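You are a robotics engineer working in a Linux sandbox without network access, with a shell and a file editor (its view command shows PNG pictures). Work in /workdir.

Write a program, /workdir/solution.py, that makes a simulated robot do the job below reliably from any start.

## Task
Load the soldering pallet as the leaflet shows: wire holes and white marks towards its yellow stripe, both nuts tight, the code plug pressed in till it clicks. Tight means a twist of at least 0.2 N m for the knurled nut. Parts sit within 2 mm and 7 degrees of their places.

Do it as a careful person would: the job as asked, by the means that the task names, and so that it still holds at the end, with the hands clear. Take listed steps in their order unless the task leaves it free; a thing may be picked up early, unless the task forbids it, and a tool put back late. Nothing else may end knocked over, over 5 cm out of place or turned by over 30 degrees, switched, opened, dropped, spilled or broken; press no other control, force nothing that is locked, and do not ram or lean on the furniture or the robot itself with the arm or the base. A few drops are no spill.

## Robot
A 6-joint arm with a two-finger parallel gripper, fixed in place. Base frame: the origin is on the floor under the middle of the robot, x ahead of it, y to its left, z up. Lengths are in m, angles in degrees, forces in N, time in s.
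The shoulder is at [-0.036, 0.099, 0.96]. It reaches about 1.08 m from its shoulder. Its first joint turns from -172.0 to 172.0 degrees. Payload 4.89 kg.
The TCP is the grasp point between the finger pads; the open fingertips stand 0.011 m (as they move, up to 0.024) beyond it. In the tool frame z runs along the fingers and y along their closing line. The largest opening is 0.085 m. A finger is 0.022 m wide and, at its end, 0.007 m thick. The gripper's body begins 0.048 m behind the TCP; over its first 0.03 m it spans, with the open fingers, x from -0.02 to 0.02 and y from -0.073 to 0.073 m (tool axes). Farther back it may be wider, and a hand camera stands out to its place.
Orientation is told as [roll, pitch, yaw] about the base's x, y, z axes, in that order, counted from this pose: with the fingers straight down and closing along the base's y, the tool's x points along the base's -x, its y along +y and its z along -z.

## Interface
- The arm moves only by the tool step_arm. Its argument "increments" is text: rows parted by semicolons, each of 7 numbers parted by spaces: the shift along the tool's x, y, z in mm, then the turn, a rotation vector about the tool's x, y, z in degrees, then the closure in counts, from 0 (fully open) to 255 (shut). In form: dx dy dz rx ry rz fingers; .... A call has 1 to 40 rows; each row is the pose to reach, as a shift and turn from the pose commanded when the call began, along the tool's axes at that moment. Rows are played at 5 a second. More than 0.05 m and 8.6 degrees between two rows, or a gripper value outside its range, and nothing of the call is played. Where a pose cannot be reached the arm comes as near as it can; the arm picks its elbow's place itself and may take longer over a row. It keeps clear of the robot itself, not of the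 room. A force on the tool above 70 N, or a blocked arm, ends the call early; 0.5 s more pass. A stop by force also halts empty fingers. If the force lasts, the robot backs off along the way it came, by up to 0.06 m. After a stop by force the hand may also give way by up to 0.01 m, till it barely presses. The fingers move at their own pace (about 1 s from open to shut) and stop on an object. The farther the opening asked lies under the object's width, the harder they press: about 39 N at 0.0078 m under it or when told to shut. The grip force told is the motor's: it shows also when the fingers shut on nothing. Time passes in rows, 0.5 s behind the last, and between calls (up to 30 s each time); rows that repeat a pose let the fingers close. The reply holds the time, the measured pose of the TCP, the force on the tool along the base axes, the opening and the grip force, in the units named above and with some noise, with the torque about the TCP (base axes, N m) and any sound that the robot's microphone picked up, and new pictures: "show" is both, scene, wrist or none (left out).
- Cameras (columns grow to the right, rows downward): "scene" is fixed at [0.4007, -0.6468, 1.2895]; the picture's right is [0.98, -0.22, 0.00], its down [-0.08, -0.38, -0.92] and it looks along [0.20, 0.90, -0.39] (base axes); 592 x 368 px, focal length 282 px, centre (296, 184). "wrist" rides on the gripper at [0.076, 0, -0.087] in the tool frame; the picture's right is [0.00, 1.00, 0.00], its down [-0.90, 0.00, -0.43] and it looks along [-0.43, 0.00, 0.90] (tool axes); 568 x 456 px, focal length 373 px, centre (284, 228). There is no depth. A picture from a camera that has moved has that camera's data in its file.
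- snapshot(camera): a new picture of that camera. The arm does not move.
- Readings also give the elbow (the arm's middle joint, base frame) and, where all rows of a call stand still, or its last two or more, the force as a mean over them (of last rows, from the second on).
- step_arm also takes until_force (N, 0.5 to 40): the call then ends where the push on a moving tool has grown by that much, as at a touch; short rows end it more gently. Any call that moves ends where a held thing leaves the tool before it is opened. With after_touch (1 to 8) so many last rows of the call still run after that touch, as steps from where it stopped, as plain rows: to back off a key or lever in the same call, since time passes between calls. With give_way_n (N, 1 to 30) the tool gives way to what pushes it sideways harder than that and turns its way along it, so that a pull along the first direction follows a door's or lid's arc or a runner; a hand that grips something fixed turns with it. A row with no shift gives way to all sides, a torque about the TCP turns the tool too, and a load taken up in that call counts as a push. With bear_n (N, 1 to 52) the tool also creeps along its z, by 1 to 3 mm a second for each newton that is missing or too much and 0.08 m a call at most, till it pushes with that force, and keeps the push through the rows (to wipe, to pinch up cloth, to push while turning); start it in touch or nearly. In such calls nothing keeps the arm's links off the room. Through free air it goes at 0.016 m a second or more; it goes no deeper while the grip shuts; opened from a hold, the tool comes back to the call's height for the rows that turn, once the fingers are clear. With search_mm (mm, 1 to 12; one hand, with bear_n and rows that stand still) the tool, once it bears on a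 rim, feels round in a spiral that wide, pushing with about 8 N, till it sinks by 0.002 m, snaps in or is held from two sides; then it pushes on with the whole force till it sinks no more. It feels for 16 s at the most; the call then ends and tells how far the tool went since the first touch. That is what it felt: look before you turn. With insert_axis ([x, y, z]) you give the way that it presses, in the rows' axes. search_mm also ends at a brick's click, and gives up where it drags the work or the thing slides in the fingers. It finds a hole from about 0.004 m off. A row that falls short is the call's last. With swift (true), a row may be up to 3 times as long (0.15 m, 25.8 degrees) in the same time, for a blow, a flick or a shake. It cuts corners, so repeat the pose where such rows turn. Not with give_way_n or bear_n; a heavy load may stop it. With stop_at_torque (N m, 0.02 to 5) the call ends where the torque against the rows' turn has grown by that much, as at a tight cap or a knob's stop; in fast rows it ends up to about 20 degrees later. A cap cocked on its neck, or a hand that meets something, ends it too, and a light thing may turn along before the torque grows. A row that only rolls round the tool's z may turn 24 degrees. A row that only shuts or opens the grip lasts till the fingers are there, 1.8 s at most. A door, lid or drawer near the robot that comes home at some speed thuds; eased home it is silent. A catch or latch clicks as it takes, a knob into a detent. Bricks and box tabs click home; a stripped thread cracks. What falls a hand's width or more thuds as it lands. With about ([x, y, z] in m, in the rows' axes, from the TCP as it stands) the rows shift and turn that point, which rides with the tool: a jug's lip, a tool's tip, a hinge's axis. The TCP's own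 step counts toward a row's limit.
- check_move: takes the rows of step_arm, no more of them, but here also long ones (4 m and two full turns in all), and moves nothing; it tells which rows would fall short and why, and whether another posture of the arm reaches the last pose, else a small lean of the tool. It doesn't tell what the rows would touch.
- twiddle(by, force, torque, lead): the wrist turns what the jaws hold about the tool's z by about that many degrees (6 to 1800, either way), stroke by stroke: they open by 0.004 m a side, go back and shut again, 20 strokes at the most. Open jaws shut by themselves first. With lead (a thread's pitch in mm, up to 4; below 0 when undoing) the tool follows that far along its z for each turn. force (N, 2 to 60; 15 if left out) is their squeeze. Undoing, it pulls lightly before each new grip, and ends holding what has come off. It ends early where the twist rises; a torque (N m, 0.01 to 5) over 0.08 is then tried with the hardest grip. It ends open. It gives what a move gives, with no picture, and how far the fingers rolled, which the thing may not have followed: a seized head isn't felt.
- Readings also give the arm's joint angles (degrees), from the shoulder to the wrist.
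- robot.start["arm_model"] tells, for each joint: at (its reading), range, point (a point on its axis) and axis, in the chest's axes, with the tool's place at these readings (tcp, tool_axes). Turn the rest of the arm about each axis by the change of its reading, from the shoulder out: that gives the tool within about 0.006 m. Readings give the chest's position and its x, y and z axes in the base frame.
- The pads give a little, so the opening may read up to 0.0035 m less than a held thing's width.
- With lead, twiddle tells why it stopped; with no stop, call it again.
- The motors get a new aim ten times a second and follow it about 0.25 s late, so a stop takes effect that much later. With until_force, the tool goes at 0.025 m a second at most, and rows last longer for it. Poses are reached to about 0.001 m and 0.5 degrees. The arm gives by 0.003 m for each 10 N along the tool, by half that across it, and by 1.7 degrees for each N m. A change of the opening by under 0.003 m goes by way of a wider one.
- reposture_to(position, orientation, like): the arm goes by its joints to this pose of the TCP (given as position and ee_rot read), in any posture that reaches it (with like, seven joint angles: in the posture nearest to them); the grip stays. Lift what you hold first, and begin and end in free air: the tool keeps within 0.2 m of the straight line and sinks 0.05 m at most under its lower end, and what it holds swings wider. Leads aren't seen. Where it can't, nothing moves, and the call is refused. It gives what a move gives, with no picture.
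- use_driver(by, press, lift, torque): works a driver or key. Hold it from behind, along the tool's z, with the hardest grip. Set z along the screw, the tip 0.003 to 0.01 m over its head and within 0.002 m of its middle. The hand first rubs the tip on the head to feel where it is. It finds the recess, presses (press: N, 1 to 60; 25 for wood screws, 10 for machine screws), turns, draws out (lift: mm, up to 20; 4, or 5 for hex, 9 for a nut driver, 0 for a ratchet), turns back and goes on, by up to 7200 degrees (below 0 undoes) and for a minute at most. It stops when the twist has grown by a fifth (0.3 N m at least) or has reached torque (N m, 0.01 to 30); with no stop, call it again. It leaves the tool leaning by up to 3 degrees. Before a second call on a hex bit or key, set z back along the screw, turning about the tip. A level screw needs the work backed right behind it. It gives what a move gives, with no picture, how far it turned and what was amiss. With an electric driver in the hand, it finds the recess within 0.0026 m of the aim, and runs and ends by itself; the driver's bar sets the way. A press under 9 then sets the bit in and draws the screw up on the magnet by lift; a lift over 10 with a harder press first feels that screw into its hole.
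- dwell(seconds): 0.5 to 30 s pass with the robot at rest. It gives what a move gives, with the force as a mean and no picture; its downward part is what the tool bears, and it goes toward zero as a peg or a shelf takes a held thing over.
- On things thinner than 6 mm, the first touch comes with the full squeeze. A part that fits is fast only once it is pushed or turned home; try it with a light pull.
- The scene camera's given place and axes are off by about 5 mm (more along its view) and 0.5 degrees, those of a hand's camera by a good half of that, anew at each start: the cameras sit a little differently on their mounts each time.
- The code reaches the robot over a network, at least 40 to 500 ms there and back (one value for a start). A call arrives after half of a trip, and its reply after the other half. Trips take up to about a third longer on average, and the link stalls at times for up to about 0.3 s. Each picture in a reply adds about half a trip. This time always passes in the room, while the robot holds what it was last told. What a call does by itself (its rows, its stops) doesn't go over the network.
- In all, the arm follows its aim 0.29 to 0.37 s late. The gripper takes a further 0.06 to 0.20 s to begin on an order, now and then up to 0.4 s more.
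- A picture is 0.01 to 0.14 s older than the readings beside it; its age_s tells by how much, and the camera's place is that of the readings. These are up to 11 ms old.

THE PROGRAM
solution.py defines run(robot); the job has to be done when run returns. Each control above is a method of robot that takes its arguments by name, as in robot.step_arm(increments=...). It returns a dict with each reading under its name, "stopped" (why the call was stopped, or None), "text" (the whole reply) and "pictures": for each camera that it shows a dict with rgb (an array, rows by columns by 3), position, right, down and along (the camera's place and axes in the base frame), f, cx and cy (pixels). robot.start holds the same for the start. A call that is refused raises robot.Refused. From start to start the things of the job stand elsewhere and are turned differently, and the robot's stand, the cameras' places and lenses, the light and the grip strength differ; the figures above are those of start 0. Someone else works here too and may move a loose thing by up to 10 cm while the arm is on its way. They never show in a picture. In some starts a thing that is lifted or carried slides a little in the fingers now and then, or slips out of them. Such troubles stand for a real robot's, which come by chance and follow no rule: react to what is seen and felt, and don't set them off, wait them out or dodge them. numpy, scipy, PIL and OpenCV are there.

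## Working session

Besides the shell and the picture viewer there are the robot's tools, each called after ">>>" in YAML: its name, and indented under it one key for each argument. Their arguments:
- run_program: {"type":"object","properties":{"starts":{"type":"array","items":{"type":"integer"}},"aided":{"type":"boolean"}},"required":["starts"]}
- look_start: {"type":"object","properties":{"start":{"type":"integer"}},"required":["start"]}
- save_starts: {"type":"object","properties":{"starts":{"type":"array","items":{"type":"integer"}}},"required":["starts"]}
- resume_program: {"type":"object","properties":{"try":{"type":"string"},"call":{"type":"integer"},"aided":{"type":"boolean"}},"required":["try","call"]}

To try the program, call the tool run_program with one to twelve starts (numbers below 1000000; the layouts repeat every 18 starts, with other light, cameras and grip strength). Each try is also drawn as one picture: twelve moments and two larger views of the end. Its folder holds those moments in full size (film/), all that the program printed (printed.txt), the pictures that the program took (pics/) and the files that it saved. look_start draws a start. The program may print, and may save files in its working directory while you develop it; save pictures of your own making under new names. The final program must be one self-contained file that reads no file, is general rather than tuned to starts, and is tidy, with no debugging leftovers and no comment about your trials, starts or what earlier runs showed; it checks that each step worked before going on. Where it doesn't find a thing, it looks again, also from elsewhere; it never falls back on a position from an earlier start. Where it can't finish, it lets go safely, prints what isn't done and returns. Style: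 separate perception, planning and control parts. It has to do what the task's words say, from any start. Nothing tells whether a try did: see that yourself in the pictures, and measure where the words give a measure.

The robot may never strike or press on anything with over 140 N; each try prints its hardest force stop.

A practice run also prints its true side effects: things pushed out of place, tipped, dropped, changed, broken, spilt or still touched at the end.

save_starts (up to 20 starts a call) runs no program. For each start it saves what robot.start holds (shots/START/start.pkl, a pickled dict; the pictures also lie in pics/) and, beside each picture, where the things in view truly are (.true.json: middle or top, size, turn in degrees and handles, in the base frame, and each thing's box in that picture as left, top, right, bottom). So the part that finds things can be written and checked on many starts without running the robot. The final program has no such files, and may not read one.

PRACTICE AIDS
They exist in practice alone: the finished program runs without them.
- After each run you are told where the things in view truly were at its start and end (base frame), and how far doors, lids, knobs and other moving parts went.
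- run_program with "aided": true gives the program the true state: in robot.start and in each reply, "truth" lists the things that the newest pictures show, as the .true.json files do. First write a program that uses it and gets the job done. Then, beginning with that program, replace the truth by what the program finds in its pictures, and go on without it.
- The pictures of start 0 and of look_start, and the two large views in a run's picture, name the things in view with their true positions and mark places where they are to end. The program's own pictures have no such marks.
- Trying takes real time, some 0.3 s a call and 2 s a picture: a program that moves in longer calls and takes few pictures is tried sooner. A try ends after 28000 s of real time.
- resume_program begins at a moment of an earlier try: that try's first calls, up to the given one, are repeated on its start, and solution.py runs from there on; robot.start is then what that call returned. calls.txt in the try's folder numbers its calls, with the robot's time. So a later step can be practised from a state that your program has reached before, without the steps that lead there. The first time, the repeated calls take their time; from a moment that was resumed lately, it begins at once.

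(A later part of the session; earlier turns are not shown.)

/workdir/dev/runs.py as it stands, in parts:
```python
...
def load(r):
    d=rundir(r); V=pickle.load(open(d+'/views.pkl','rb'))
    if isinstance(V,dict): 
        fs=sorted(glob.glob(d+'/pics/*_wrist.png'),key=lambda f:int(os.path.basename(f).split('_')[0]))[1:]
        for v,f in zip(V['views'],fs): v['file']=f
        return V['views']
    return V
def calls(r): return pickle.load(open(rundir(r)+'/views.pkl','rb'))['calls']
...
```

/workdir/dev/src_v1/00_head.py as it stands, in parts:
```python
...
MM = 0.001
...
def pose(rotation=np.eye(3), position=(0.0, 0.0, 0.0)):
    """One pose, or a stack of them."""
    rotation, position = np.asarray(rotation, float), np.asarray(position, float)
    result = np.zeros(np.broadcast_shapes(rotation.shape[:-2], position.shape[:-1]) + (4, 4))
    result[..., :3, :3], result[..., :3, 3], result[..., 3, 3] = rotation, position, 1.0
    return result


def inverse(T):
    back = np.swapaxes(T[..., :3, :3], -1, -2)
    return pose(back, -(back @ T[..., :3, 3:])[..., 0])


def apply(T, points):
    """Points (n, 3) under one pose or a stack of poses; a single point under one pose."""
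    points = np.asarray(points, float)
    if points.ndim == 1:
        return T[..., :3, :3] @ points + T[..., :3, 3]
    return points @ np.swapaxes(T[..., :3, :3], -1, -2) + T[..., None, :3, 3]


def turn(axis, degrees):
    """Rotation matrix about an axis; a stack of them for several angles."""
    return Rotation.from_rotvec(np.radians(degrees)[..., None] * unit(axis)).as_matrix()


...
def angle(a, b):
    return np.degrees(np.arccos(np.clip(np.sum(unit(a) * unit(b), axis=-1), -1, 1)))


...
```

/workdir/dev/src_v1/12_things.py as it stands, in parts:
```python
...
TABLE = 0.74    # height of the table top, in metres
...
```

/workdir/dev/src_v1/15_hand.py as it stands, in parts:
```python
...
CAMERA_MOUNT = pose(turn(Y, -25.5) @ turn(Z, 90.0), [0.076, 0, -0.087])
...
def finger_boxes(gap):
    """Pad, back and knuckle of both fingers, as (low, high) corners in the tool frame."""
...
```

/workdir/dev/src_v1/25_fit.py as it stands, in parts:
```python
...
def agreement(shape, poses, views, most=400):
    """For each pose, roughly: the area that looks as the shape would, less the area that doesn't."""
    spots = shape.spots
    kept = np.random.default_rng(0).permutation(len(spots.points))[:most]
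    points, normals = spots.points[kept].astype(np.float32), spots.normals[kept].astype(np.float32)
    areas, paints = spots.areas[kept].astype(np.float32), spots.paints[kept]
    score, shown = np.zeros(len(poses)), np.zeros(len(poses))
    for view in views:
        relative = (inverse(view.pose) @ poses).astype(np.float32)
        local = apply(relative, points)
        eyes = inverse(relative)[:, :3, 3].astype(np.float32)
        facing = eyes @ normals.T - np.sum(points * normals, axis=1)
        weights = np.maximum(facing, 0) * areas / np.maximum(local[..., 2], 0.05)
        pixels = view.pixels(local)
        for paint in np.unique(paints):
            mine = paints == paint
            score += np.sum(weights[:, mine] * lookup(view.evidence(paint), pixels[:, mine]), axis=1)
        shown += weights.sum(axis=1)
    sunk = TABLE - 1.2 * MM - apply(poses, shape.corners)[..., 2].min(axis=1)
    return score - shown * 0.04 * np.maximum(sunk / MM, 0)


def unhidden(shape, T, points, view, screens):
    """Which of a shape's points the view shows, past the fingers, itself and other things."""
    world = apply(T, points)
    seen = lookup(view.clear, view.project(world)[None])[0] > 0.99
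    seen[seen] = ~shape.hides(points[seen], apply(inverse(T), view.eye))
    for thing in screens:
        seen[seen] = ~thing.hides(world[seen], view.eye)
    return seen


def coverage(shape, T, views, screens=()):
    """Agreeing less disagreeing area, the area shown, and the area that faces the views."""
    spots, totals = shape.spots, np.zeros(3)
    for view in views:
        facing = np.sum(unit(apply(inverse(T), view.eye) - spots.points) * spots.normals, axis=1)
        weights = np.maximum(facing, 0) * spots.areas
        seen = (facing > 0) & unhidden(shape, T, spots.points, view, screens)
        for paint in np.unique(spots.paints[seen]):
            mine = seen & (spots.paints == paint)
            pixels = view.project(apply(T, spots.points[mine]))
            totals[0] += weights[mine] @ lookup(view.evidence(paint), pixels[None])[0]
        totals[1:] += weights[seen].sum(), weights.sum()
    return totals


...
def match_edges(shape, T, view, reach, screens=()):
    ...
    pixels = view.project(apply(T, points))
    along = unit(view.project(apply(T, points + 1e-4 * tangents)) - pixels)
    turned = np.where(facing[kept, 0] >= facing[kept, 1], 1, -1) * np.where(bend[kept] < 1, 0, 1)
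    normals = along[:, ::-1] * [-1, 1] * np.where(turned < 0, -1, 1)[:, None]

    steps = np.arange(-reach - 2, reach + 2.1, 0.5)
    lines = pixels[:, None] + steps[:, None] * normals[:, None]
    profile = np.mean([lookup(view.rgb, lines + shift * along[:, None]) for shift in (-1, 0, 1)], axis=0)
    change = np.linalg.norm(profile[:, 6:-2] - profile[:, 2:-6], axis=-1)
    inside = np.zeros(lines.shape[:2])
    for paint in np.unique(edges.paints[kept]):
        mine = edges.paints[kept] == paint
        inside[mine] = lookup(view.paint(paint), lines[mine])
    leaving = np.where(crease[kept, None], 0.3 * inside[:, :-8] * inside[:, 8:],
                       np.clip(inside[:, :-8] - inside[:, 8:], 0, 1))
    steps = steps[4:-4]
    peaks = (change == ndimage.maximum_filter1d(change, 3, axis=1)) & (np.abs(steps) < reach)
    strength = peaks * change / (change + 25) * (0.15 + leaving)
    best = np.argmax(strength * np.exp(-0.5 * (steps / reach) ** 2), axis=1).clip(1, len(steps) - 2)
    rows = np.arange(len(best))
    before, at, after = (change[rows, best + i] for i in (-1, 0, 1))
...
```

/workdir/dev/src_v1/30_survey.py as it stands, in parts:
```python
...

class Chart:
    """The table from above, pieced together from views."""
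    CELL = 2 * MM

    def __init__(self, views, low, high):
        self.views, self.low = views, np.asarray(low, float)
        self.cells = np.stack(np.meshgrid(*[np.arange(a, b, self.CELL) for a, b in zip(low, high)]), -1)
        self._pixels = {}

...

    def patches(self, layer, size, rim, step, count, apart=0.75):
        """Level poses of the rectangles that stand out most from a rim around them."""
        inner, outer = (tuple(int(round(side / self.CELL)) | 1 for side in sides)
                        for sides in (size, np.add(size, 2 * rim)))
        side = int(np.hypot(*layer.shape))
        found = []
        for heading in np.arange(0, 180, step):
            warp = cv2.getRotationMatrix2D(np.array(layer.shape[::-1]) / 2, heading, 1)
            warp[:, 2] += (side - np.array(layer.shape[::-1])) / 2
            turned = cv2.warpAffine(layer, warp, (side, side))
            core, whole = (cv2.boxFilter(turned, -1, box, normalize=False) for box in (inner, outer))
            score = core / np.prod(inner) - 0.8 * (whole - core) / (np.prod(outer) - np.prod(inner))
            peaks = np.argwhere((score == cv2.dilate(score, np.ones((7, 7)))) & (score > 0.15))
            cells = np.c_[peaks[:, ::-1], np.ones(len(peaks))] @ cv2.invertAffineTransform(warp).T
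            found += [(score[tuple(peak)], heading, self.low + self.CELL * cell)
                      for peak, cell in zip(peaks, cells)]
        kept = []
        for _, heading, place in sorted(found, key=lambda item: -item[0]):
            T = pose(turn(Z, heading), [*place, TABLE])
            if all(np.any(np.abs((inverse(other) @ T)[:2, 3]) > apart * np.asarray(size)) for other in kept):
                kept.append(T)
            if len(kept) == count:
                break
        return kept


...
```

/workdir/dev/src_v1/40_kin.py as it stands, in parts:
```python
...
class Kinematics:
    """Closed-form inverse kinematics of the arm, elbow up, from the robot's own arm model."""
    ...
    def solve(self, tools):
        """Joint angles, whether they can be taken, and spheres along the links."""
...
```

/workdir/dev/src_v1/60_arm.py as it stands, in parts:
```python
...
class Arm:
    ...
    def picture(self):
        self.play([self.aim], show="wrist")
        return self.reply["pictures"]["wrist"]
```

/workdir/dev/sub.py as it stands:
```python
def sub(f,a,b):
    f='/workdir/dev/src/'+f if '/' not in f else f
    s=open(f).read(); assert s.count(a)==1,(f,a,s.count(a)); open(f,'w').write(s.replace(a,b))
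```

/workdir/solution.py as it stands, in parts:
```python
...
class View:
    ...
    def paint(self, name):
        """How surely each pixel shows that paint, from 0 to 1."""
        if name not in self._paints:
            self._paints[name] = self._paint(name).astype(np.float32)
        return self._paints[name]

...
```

View /workdir/view/a.png

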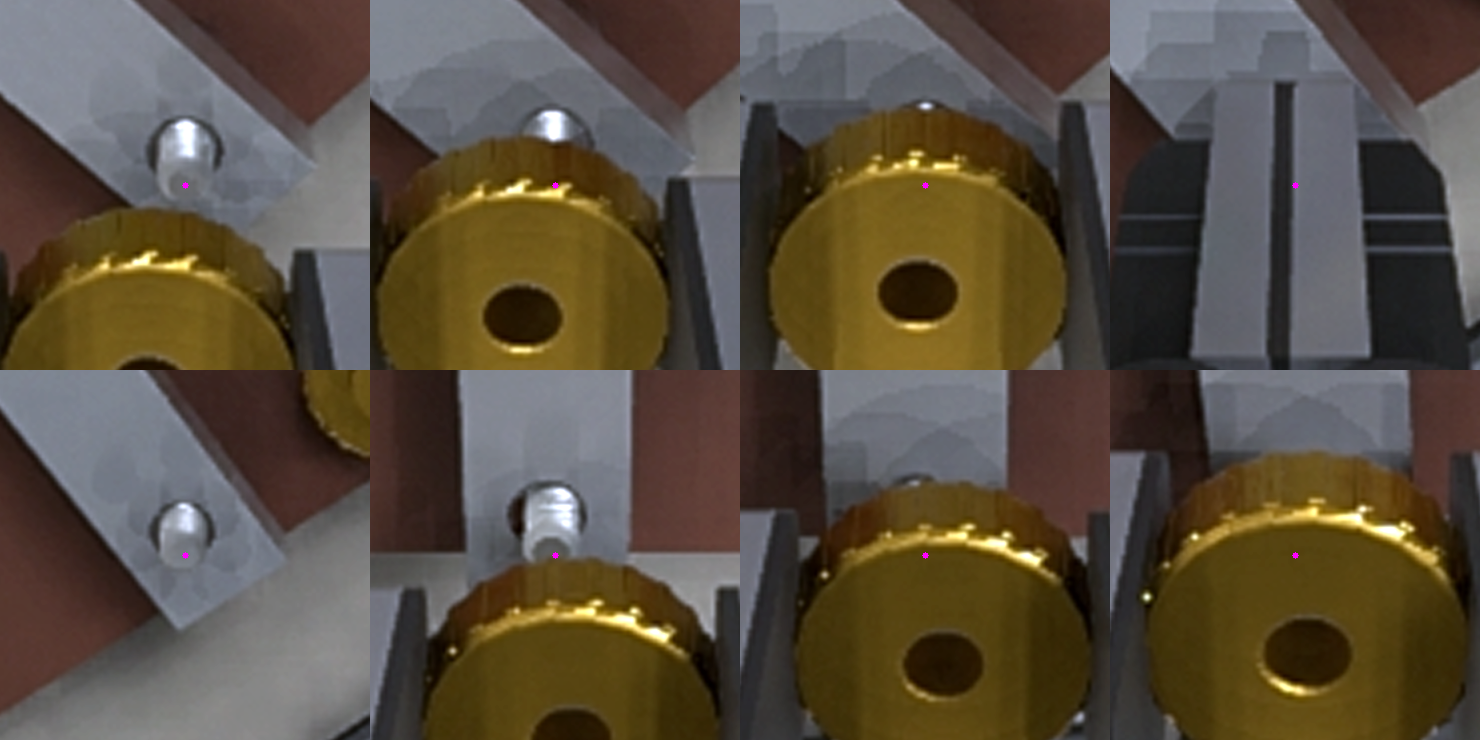

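```bash
cd /workdir/dev; export OMP_NUM_THREADS=1 OPENBLAS_NUM_THREADS=1; cat > tmp.py <<'E'
from runs import *
st=pickle.load(open('/workdir/shots/1/start.pkl','rb')); print(st['arm_model']['range']); K=Kinematics(st)
C=calls('012_start1')
for c in C:
    r=c['reply']
    if 705<r['clock']<742 or 918<r['clock']: print(r['clock'],c['control'],r['joint angles'],K.solve(c['pose'])[0].round(),r.get("joints allow a turn about the tool's z of"))
T=C[-1]['pose']; print(K.solve(T@pose(turn(Z,20.)))[0].round())
print(C[-1]['reply']['text'])
# settle statistics
for run in ('012_start1','012_start15','012_start17'):
    C=calls(run); E=[]
    for c in C:
        a=c['args']
        if c['control']=='step_arm' and set(a)=={'increments'} and not c['reply']['stopped']:
            rows=np.array([[float(x) for x in r.split()] for r in a['increments'].split(';')])
            if len(rows)==1 and .2<np.linalg.norm(rows[0,:3])<6:
                i=[k for k,x in enumerate(C) if x is c][0]; prev=C[i-1]['pose']
                E.append(np.r_[c['aim'][:3,:3]@rows[0,:3],(c['pose']-prev)[:3,3]*1000])
    E=np.array(E); print(run,len(E),'gain',[(E[:,k]@E[:,k+3]/(E[:,k]@E[:,k])).round(2) for k in range(3)],'resid',(E[:,3:]-E[:,:3]).std(axis=0).round(2))
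    print(E[:14].round(1))
E
python3 tmp.py
```

```text
[[-170.0, 170.0], [-95.0, 112.0], [0.0, 0.0], [2.0, 164.0], [-66.0, 273.0], [-170.0, 170.0], [-175.0, 175.0]]
708.2 step_arm [28.3, 55.8, 0.0, 55.3, 111.6, 89.8, -16.8] [ 28.  56.  55. 112.  90. -17.] [190.0, -150.0]
709.4 step_arm [28.2, 55.8, 0.0, 54.9, 111.3, 89.8, -16.8] [ 28.  56.  55. 111.  90. -17.] [190.0, -150.0]
710.6 step_arm [28.2, 55.8, 0.0, 54.9, 111.3, 89.8, -16.8] [ 28.  56.  55. 111.  90. -17.] [190.0, -150.0]
733.2 twiddle [28.3, 56.0, 0.0, 55.0, 111.6, 89.8, -26.6] [ 28.  56.  55. 112.  90. -27.] None
734.3 step_arm [28.3, 56.0, 0.0, 55.0, 111.6, 89.8, -26.6] [ 28.  56.  55. 112.  90. -27.] [200.0, -140.0]
736.5 step_arm [28.3, 56.0, 0.0, 55.0, 111.6, 89.9, -26.6] [ 28.  56.  55. 112.  90. -27.] [200.0, -140.0]
738.7 step_arm [28.2, 52.8, 0.0, 51.8, 105.2, 89.8, -26.6] [ 28.  53.  52. 105.  90. -27.] [200.0, -140.0]
739.9 step_arm [28.2, 52.8, 0.0, 51.8, 105.1, 89.8, -26.6] [ 28.  53.  52. 105.  90. -27.] [200.0, -140.0]
741.8 step_arm [23.4, 48.4, 0.0, 62.1, 117.2, 75.3, -46.7] [ 23.  48.  62. 117.  75. -47.] [220.0, -120.0]
919.0 step_arm [28.6, 57.5, 0.0, 53.2, 110.4, 89.9, -58.0] [ 29.  57.  53. 110.  90. -58.] [230.0, -110.0]
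920.3 step_arm [28.5, 57.2, 0.0, 53.5, 110.5, 89.9, -58.1] [ 29.  57.  53. 110.  90. -58.] [230.0, -110.0]
921.5 step_arm [28.6, 57.2, 0.0, 53.4, 110.4, 89.9, -58.1] [ 29.  57.  53. 110.  90. -58.] [230.0, -110.0]
986.8 twiddle [28.3, 57.1, 0.0, 54.0, 110.9, 89.6, 121.7] [ 28.  57.  54. 111.  90. 122.] None
[ 28.  57.  54. 111.  90. 142.]
clock: 986.8
position: [0.7187, 0.509, 0.8069]
ee_rot: [-0.4, 0.2, -93.4]
wrist_force: [-0.2, -0.1, 0.0]
mean force: [0.0, -0.12, -0.25]
wrist_torque: [0.0, -0.01, 0.03]
finger_gap: 0.038
grip_force: 0.1
joint angles: [28.3, 57.1, 0.0, 54.0, 110.9, 89.6, 121.7]
elbow: [0.3709, 0.1793, 1.1889]
chest position: [-0.0001, -0.0002, 0.96]
chest axes: [[1.0, 0.0, 0.0], [0.0, 1.0, 0.0], [0.0, 0.0, 1.0]]
fingers rolled: 1080.0
strokes: 7
012_start1 80 gain [np.float64(1.25), np.float64(1.21), np.float64(0.94)] resid [0.56 0.54 0.67]
[[-0.7  0.  -1.4 -1.2 -0.7 -1.3]
 [ 0.5  0.7 -0.1  0.3  1.   0.3]
 [ 0.2 -0.3 -0.4  0.   0.   0. ]
 [-0.1  0.4 -2.1  0.5 -0.1 -2.3]
 [-0.6  0.5  0.2 -1.2  0.1  0.3]
 [ 0.6  0.4 -0.1  0.8 -0.2 -1.1]
 [-0.  -0.   1.5 -0.1 -0.1  0.1]
 [ 0.   0.  -1.5  0.1  0.  -0.1]
 [ 0.6 -1.4  0.   0.2 -2.2  0.2]
 [ 0.6  1.  -1.8  0.4  1.3 -2. ]
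 [ 0.2 -0.3  0.2 -0.1  0.1  0.1]
 [ 0.3 -0.4  0.1  1.2 -0.5 -0.2]
 [ 0.  -0.   0.4  0.2  1.   1.1]
 [-0.2 -1.4 -0.1 -0.3 -1.2 -0.1]]
012_start15 55 gain [np.float64(1.15), np.float64(1.05), np.float64(1.09)] resid [0.63 0.5  0.46]
[[ 0.  -0.6 -0.9  1.  -1.3 -1.8]
 [-1.   0.7  0.9 -1.   0.4  0.9]
 [ 0.   0.3  0.   0.1  0.   0.1]
 [ 2.   0.  -1.6  2.6  0.6 -2. ]
 [-0.6 -0.6  0.4 -0.9 -1.   1.2]
 [ 0.3  0.4 -0.8  1.5  1.1 -1.1]
 [-0.  -0.   0.4  1.1  0.   0.9]
 [ 0.8 -0.1 -2.   1.3 -0.2 -1.8]
 [-0.5  0.1 -0.2 -0.2  0.  -0.2]
 [-0.3  0.1  0.   0.2  1.   0. ]
 [ 1.3  1.2 -2.5  1.2  0.7 -2.5]
 [ 0.1  0.5  0.   0.3  0.8  0.2]
 [-0.2 -0.3 -0.2  0.2  0.  -0.1]
 [-0.1 -0.4 -0.8 -1.1  0.1 -1.1]]
012_start17 62 gain [np.float64(1.23), np.float64(1.03), np.float64(0.91)] resid [0.49 0.4  0.62]
[[-0.4  0.4 -2.  -1.1 -0.1 -0.8]
 [ 0.7  0.5 -1.2  1.1  0.7 -2.1]
 [-0.4 -0.2  0.9 -1.1  0.4  1.3]
 [-1.9  0.7 -1.5 -1.9  0.3 -1. ]
 [-0.   0.4 -0.5 -0.1  1.1 -1. ]
 [ 0.1 -0.7  0.5  0.2 -0.1  0.9]
 [-0.   0.   1.5 -0.2  0.1  0.1]
 [ 0.  -0.  -1.5 -0.1  0.1  0. ]
 [ 0.3 -0.1  0.4 -0.2 -0.9 -0.1]
 [ 0.5  0.8  0.5  0.4  1.2  0.3]
 [ 0.1 -0.4  0.2  1.3 -0.1 -0.3]
 [ 0.6  0.  -1.6  0.  -0.4 -1.1]
 [ 0.6  0.4 -0.5  0.1  0.1  0.2]
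 [ 0.5  0.3 -0.7  1.3  1.1 -1. ]]
```

```bash
cd /workdir/dev; cat > src/20_view.py <<'E'
# ======================================================================================
# Perception
# ======================================================================================

def ramp(values, zero, one):
    return np.clip((values - zero) / (one - zero), 0, 1)


def blur(image, sigma):
    return cv2.GaussianBlur(image, (0, 0), sigma)


def chroma(rgb):
    """Colour without brightness as complex numbers: the angle is hue, the size saturation."""
    red, green, blue = np.moveaxis(rgb, -1, 0)
    return (((red - green) / 2 ** 0.5 + 1j * (red + green - 2 * blue) / 6 ** 0.5)
            / (rgb.mean(axis=-1) + 8)).astype(np.complex64)


def lookup(image, pixels, outside=0):
    """The picture's values at pixel places (n, m, 2)."""
    return cv2.remap(image, np.ascontiguousarray(pixels, np.float32), None, cv2.INTER_LINEAR,
                     borderValue=outside)


@dataclass
class Camera:
    """What has been learned about the hand camera: its mount and its colour cast."""
    mount: np.ndarray = field(default_factory=CAMERA_MOUNT.copy)
    gains: np.ndarray = field(default_factory=lambda: np.ones(3, np.float32))
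    table_light: float = 120.0

    def balance(self, rgb):
        """Sets the gains so that the table, the commonest warm grey, has no colour."""
        colours = blur(rgb.astype(np.float32), 2)[::3, ::3].reshape(-1, 3)
        colours = colours[(colours.min(axis=1) > 40) & (colours.max(axis=1) < 235)]
        tints = chroma(colours)
        counts, xs, ys = np.histogram2d(tints.real, tints.imag, 60, [[-0.3, 0.3], [-0.2, 0.4]])
        counts = ndimage.gaussian_filter(counts, 1.2)
        peaks = np.argwhere((counts == ndimage.maximum_filter(counts, 5))
                            & (counts > 0.3 * counts.max()))
        i, j = peaks[np.argmax(peaks[:, 1])]
        alike = np.abs(tints - complex(xs[i] + 0.005, ys[j] + 0.005)) < 0.03
        table = np.median(colours[alike], axis=0)
        self.gains, self.table_light = (table.mean() / table).astype(np.float32), table.mean()


def relative_light(rgb, clear, usual):
    """Brightness, as a share of that of the table nearby."""
    light = blur(rgb.mean(axis=-1), 0.6)
    table = ((np.abs(chroma(blur(rgb, 2))) < 0.035) * clear * (light > 25)).astype(np.float32)
    sums = cv2.resize(np.dstack([table * light, table]), None, fx=1 / 8, fy=1 / 8,
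                      interpolation=cv2.INTER_AREA)
    sums = blur(sums, 4) + 0.1 * sums.mean(axis=(0, 1)) + [1e-3 * usual, 1e-3]
    return light / cv2.resize((sums[..., 0] / sums[..., 1]).astype(np.float32), light.shape[::-1])


def classify(view):
    """For each paint: how surely each pixel of the view shows it, from 0 to 1."""
    rgb = view.rgb.astype(np.float32) * view.camera.gains
    tint, light = chroma(blur(rgb, 0.7)), relative_light(rgb, view.clear, view.camera.table_light)
    strength = np.abs(tint)
    reach = (view.eye[2] - TABLE - 0.015) / max(-view.pose[2, 2], 0.6)

    def hue(middle, width, weak, strong):
        off = np.abs(np.angle(tint * np.complex64(np.exp(-1j * np.radians(middle))), deg=True))
        return ramp(off, width + 6, width - 6) * ramp(strength, weak, strong)

    def filtered(image, operation, size):
        """A morphological filter whose window has that size on the table."""
        side = int(np.clip(size * view.f / reach, 3, 120)) | 1
        return cv2.morphologyEx(image, operation, np.ones((side, side), np.uint8))

    # White, grey and black look a little blue beside the warm table.
    neutral = ramp(-chroma(blur(rgb, 1.2)).imag, 0.025, 0.065) * ramp(strength, 0.34, 0.22)
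    black = ramp(light, 0.9, 0.6) * np.maximum(
        neutral, ramp(light, 0.35, 0.2) * ramp(strength, 0.34, 0.22))
    green, blue = hue(185, 48, 0.08, 0.24), hue(-107, 25, 0.18, 0.42)

    needed = 0.48 - 0.25 * ramp(light, 0.7, 1.2)
    red = hue(18, 26, 0.65 * needed, 1.35 * needed)

    needed = 0.3 + 0.12 * ramp(light, 1.0, 0.5) - 0.15 * ramp(light, 1.2, 1.8)
    gold = hue(82, 26, needed - 0.12, needed + 0.12)
    glare = ramp(view.rgb[..., 0].astype(np.float32), 225, 245)
    sheen = neutral * ramp(light, 1.15, 1.35) * filtered(gold, cv2.MORPH_DILATE, 16 * MM)

    ridge = ramp(light / (filtered(light, cv2.MORPH_OPEN, 32 * MM) + 0.02), 1.05, 1.25)
    narrow = 1 - filtered(neutral, cv2.MORPH_OPEN, 32 * MM)

    greenness = np.maximum(-tint.real, 0)
    greenness_around = filtered(greenness, cv2.MORPH_CLOSE, 7 * MM)
    return {
        "green": green, "blue": blue, "red": red, "black": black,
        "gold": np.maximum(gold, 0.7 * np.maximum(glare, sheen)),
        "brown": hue(36, 26, 0.08, 0.18) * ramp(strength, 0.7, 0.55),
        "near blue": neutral * filtered(blue, cv2.MORPH_DILATE, 12 * MM),
        "hole": ramp(light / (filtered(light, cv2.MORPH_CLOSE, 10 * MM) + 0.02), 0.85, 0.55),
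        "bore": (ramp(greenness / (greenness_around + 0.01), 0.85, 0.55)
                 * ramp(greenness_around, 0.12, 0.24)),
        "grey": neutral * ramp(light, 0.2, 0.45),
        "white": neutral * ramp(light, 0.5, 0.9),
        "metal": neutral * np.maximum(ridge, narrow) * ramp(light, 0.4, 0.7),
        "shank": 0.5 - 0.5 * red,
        "rest": np.maximum(black, 0.5 * green),
        "table": (1 - neutral) * (1 - 0.5 * ramp(strength, 0.1, 0.2)),
        "sheet": 0.6 - 0.6 * (1 - neutral) * ramp(strength, 0.2, 0.1),
        "pin": np.float32(0.5)}


class View:
    """A picture of the hand camera, with the tool pose that it was taken from."""

    def __init__(self, picture, tool, gap, camera):
        self.camera, self.tool, self.gap, self.f = camera, tool, gap, picture["f"]
        self.centre = np.array([picture["cx"], picture["cy"]]) - 0.5
        self.rgb = np.ascontiguousarray(picture["rgb"], np.uint8)

    @property
    def pose(self):
        return self.tool @ self.camera.mount

    @property
    def eye(self):
        return self.pose[:3, 3]

    def pixels(self, local):
        """Where points given in the camera's frame appear."""
        return local[..., :2] * (self.f / np.maximum(local[..., 2:], 0.01)) + self.centre

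    def project(self, points):
        return self.pixels(apply(inverse(self.pose), points))

    @cached_property
    def clear(self):
        """1 where the fingers are not in the way."""
        mask = np.ones(self.rgb.shape[:2], np.uint8)
        knuckles = [(np.array([-0.02, side * 0.04 - 0.035, -0.07]),
                     np.array([0.02, side * 0.04 + 0.035, -0.045])) for side in (-1, 1)]
        for low, high in finger_boxes(self.gap) + knuckles:
            corners = np.array(list(product(*zip(low, high))))
            pixels = self.pixels(apply(inverse(self.camera.mount), corners))
            cv2.fillConvexPoly(mask, cv2.convexHull(np.round(pixels).astype(np.int32)), 0)
        return cv2.erode(mask, np.ones((7, 7), np.uint8), borderValue=0)

    @cached_property
    def _paints(self):
        """A byte for each paint and pixel; 128 says nothing."""
        return {name: (128.5 + (254 * sure - 127) * self.clear).astype(np.uint8)
                for name, sure in classify(self).items()}

    def evidence(self, paint, pixels):
        """From -1 to 1: what the picture says for that paint at pixel places (n, m, 2)."""
        return (lookup(self._paints[paint], pixels, 128).astype(np.float32) - 128) / 127


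E
python3 - <<'E'
from sub import sub
sub('25_fit.py',"lookup(view.evidence(paint), pixels[:, mine])","view.evidence(paint, pixels[:, mine])")
sub('25_fit.py',"[0] > 0.99\n","[0] > 0\n")
sub('25_fit.py',"lookup(view.evidence(paint), pixels[None])[0]","view.evidence(paint, pixels[None])[0]")
sub('25_fit.py',"    change = np.linalg.norm(profile[:, 6:-2] - profile[:, 2:-6], axis=-1)","    change = np.linalg.norm((profile[:, 6:-2] - profile[:, 2:-6]) * view.camera.gains, axis=-1)")
sub('25_fit.py',"lookup(view.paint(paint), lines[mine])","(view.evidence(paint, lines[mine]) + 1) / 2")
s=open('src/30_survey.py').read()
a=s.index('class Chart:'); b=s.index('    def patches(')
s=s[:a]+'''class Grid:
    """Square cells on a part of the table."""
    CELL = 2 * MM

    def __init__(self, low, high):
        self.low, self.high = np.asarray(low, float), np.asarray(high, float)
        steps = [np.arange(a, b, self.CELL, np.float32) for a, b in zip(low, high)]
        self.cells = np.stack(np.meshgrid(*steps), axis=-1)

    def at(self, layer, points):
        """A layer's values under points."""
        cells = np.round((points[..., :2] - self.low) / self.CELL).astype(int)
        cells = np.clip(cells, 0, np.array(layer.shape[::-1]) - 1)
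        return layer[cells[..., 1], cells[..., 0]]

    def footprint(self, outlines, margin):
        """1 in the cells that lie within the margin of any set of points, seen from above."""
        mask = np.zeros(self.cells.shape[:2], np.uint8)
        for points in outlines:
            cells = np.round((points[:, :2] - self.low) / self.CELL).astype(np.int32)
            cv2.fillConvexPoly(mask, cv2.convexHull(cells), 1)
        return cv2.dilate(mask, np.ones((2 * round(margin / self.CELL) + 1,) * 2, np.uint8))


class Chart(Grid):
    """The table from above, pieced together from views."""

    def __init__(self, views, low, high):
        super().__init__(low, high)
        self.views = views

    def layer(self, paints, height):
        """How surely each cell shows one of the paints at that height over the table."""
        points = np.dstack([self.cells, np.full(self.cells.shape[:2], TABLE + height)])
        total, weight = 0.0, np.float32(0.05)
        for view in self.views:
            pixels = view.project(points).astype(np.float32)
            clear = lookup(view.clear, pixels)
            total += clear * (1 + np.max([view.evidence(p, pixels) for p in paints], axis=0)) / 2
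            weight += clear
        return total / weight

'''+s[b:]
open('src/30_survey.py','w').write(s)
E
grep -n "view.paint\|\.paint(" src/*.py
```

```text
(no output)
```

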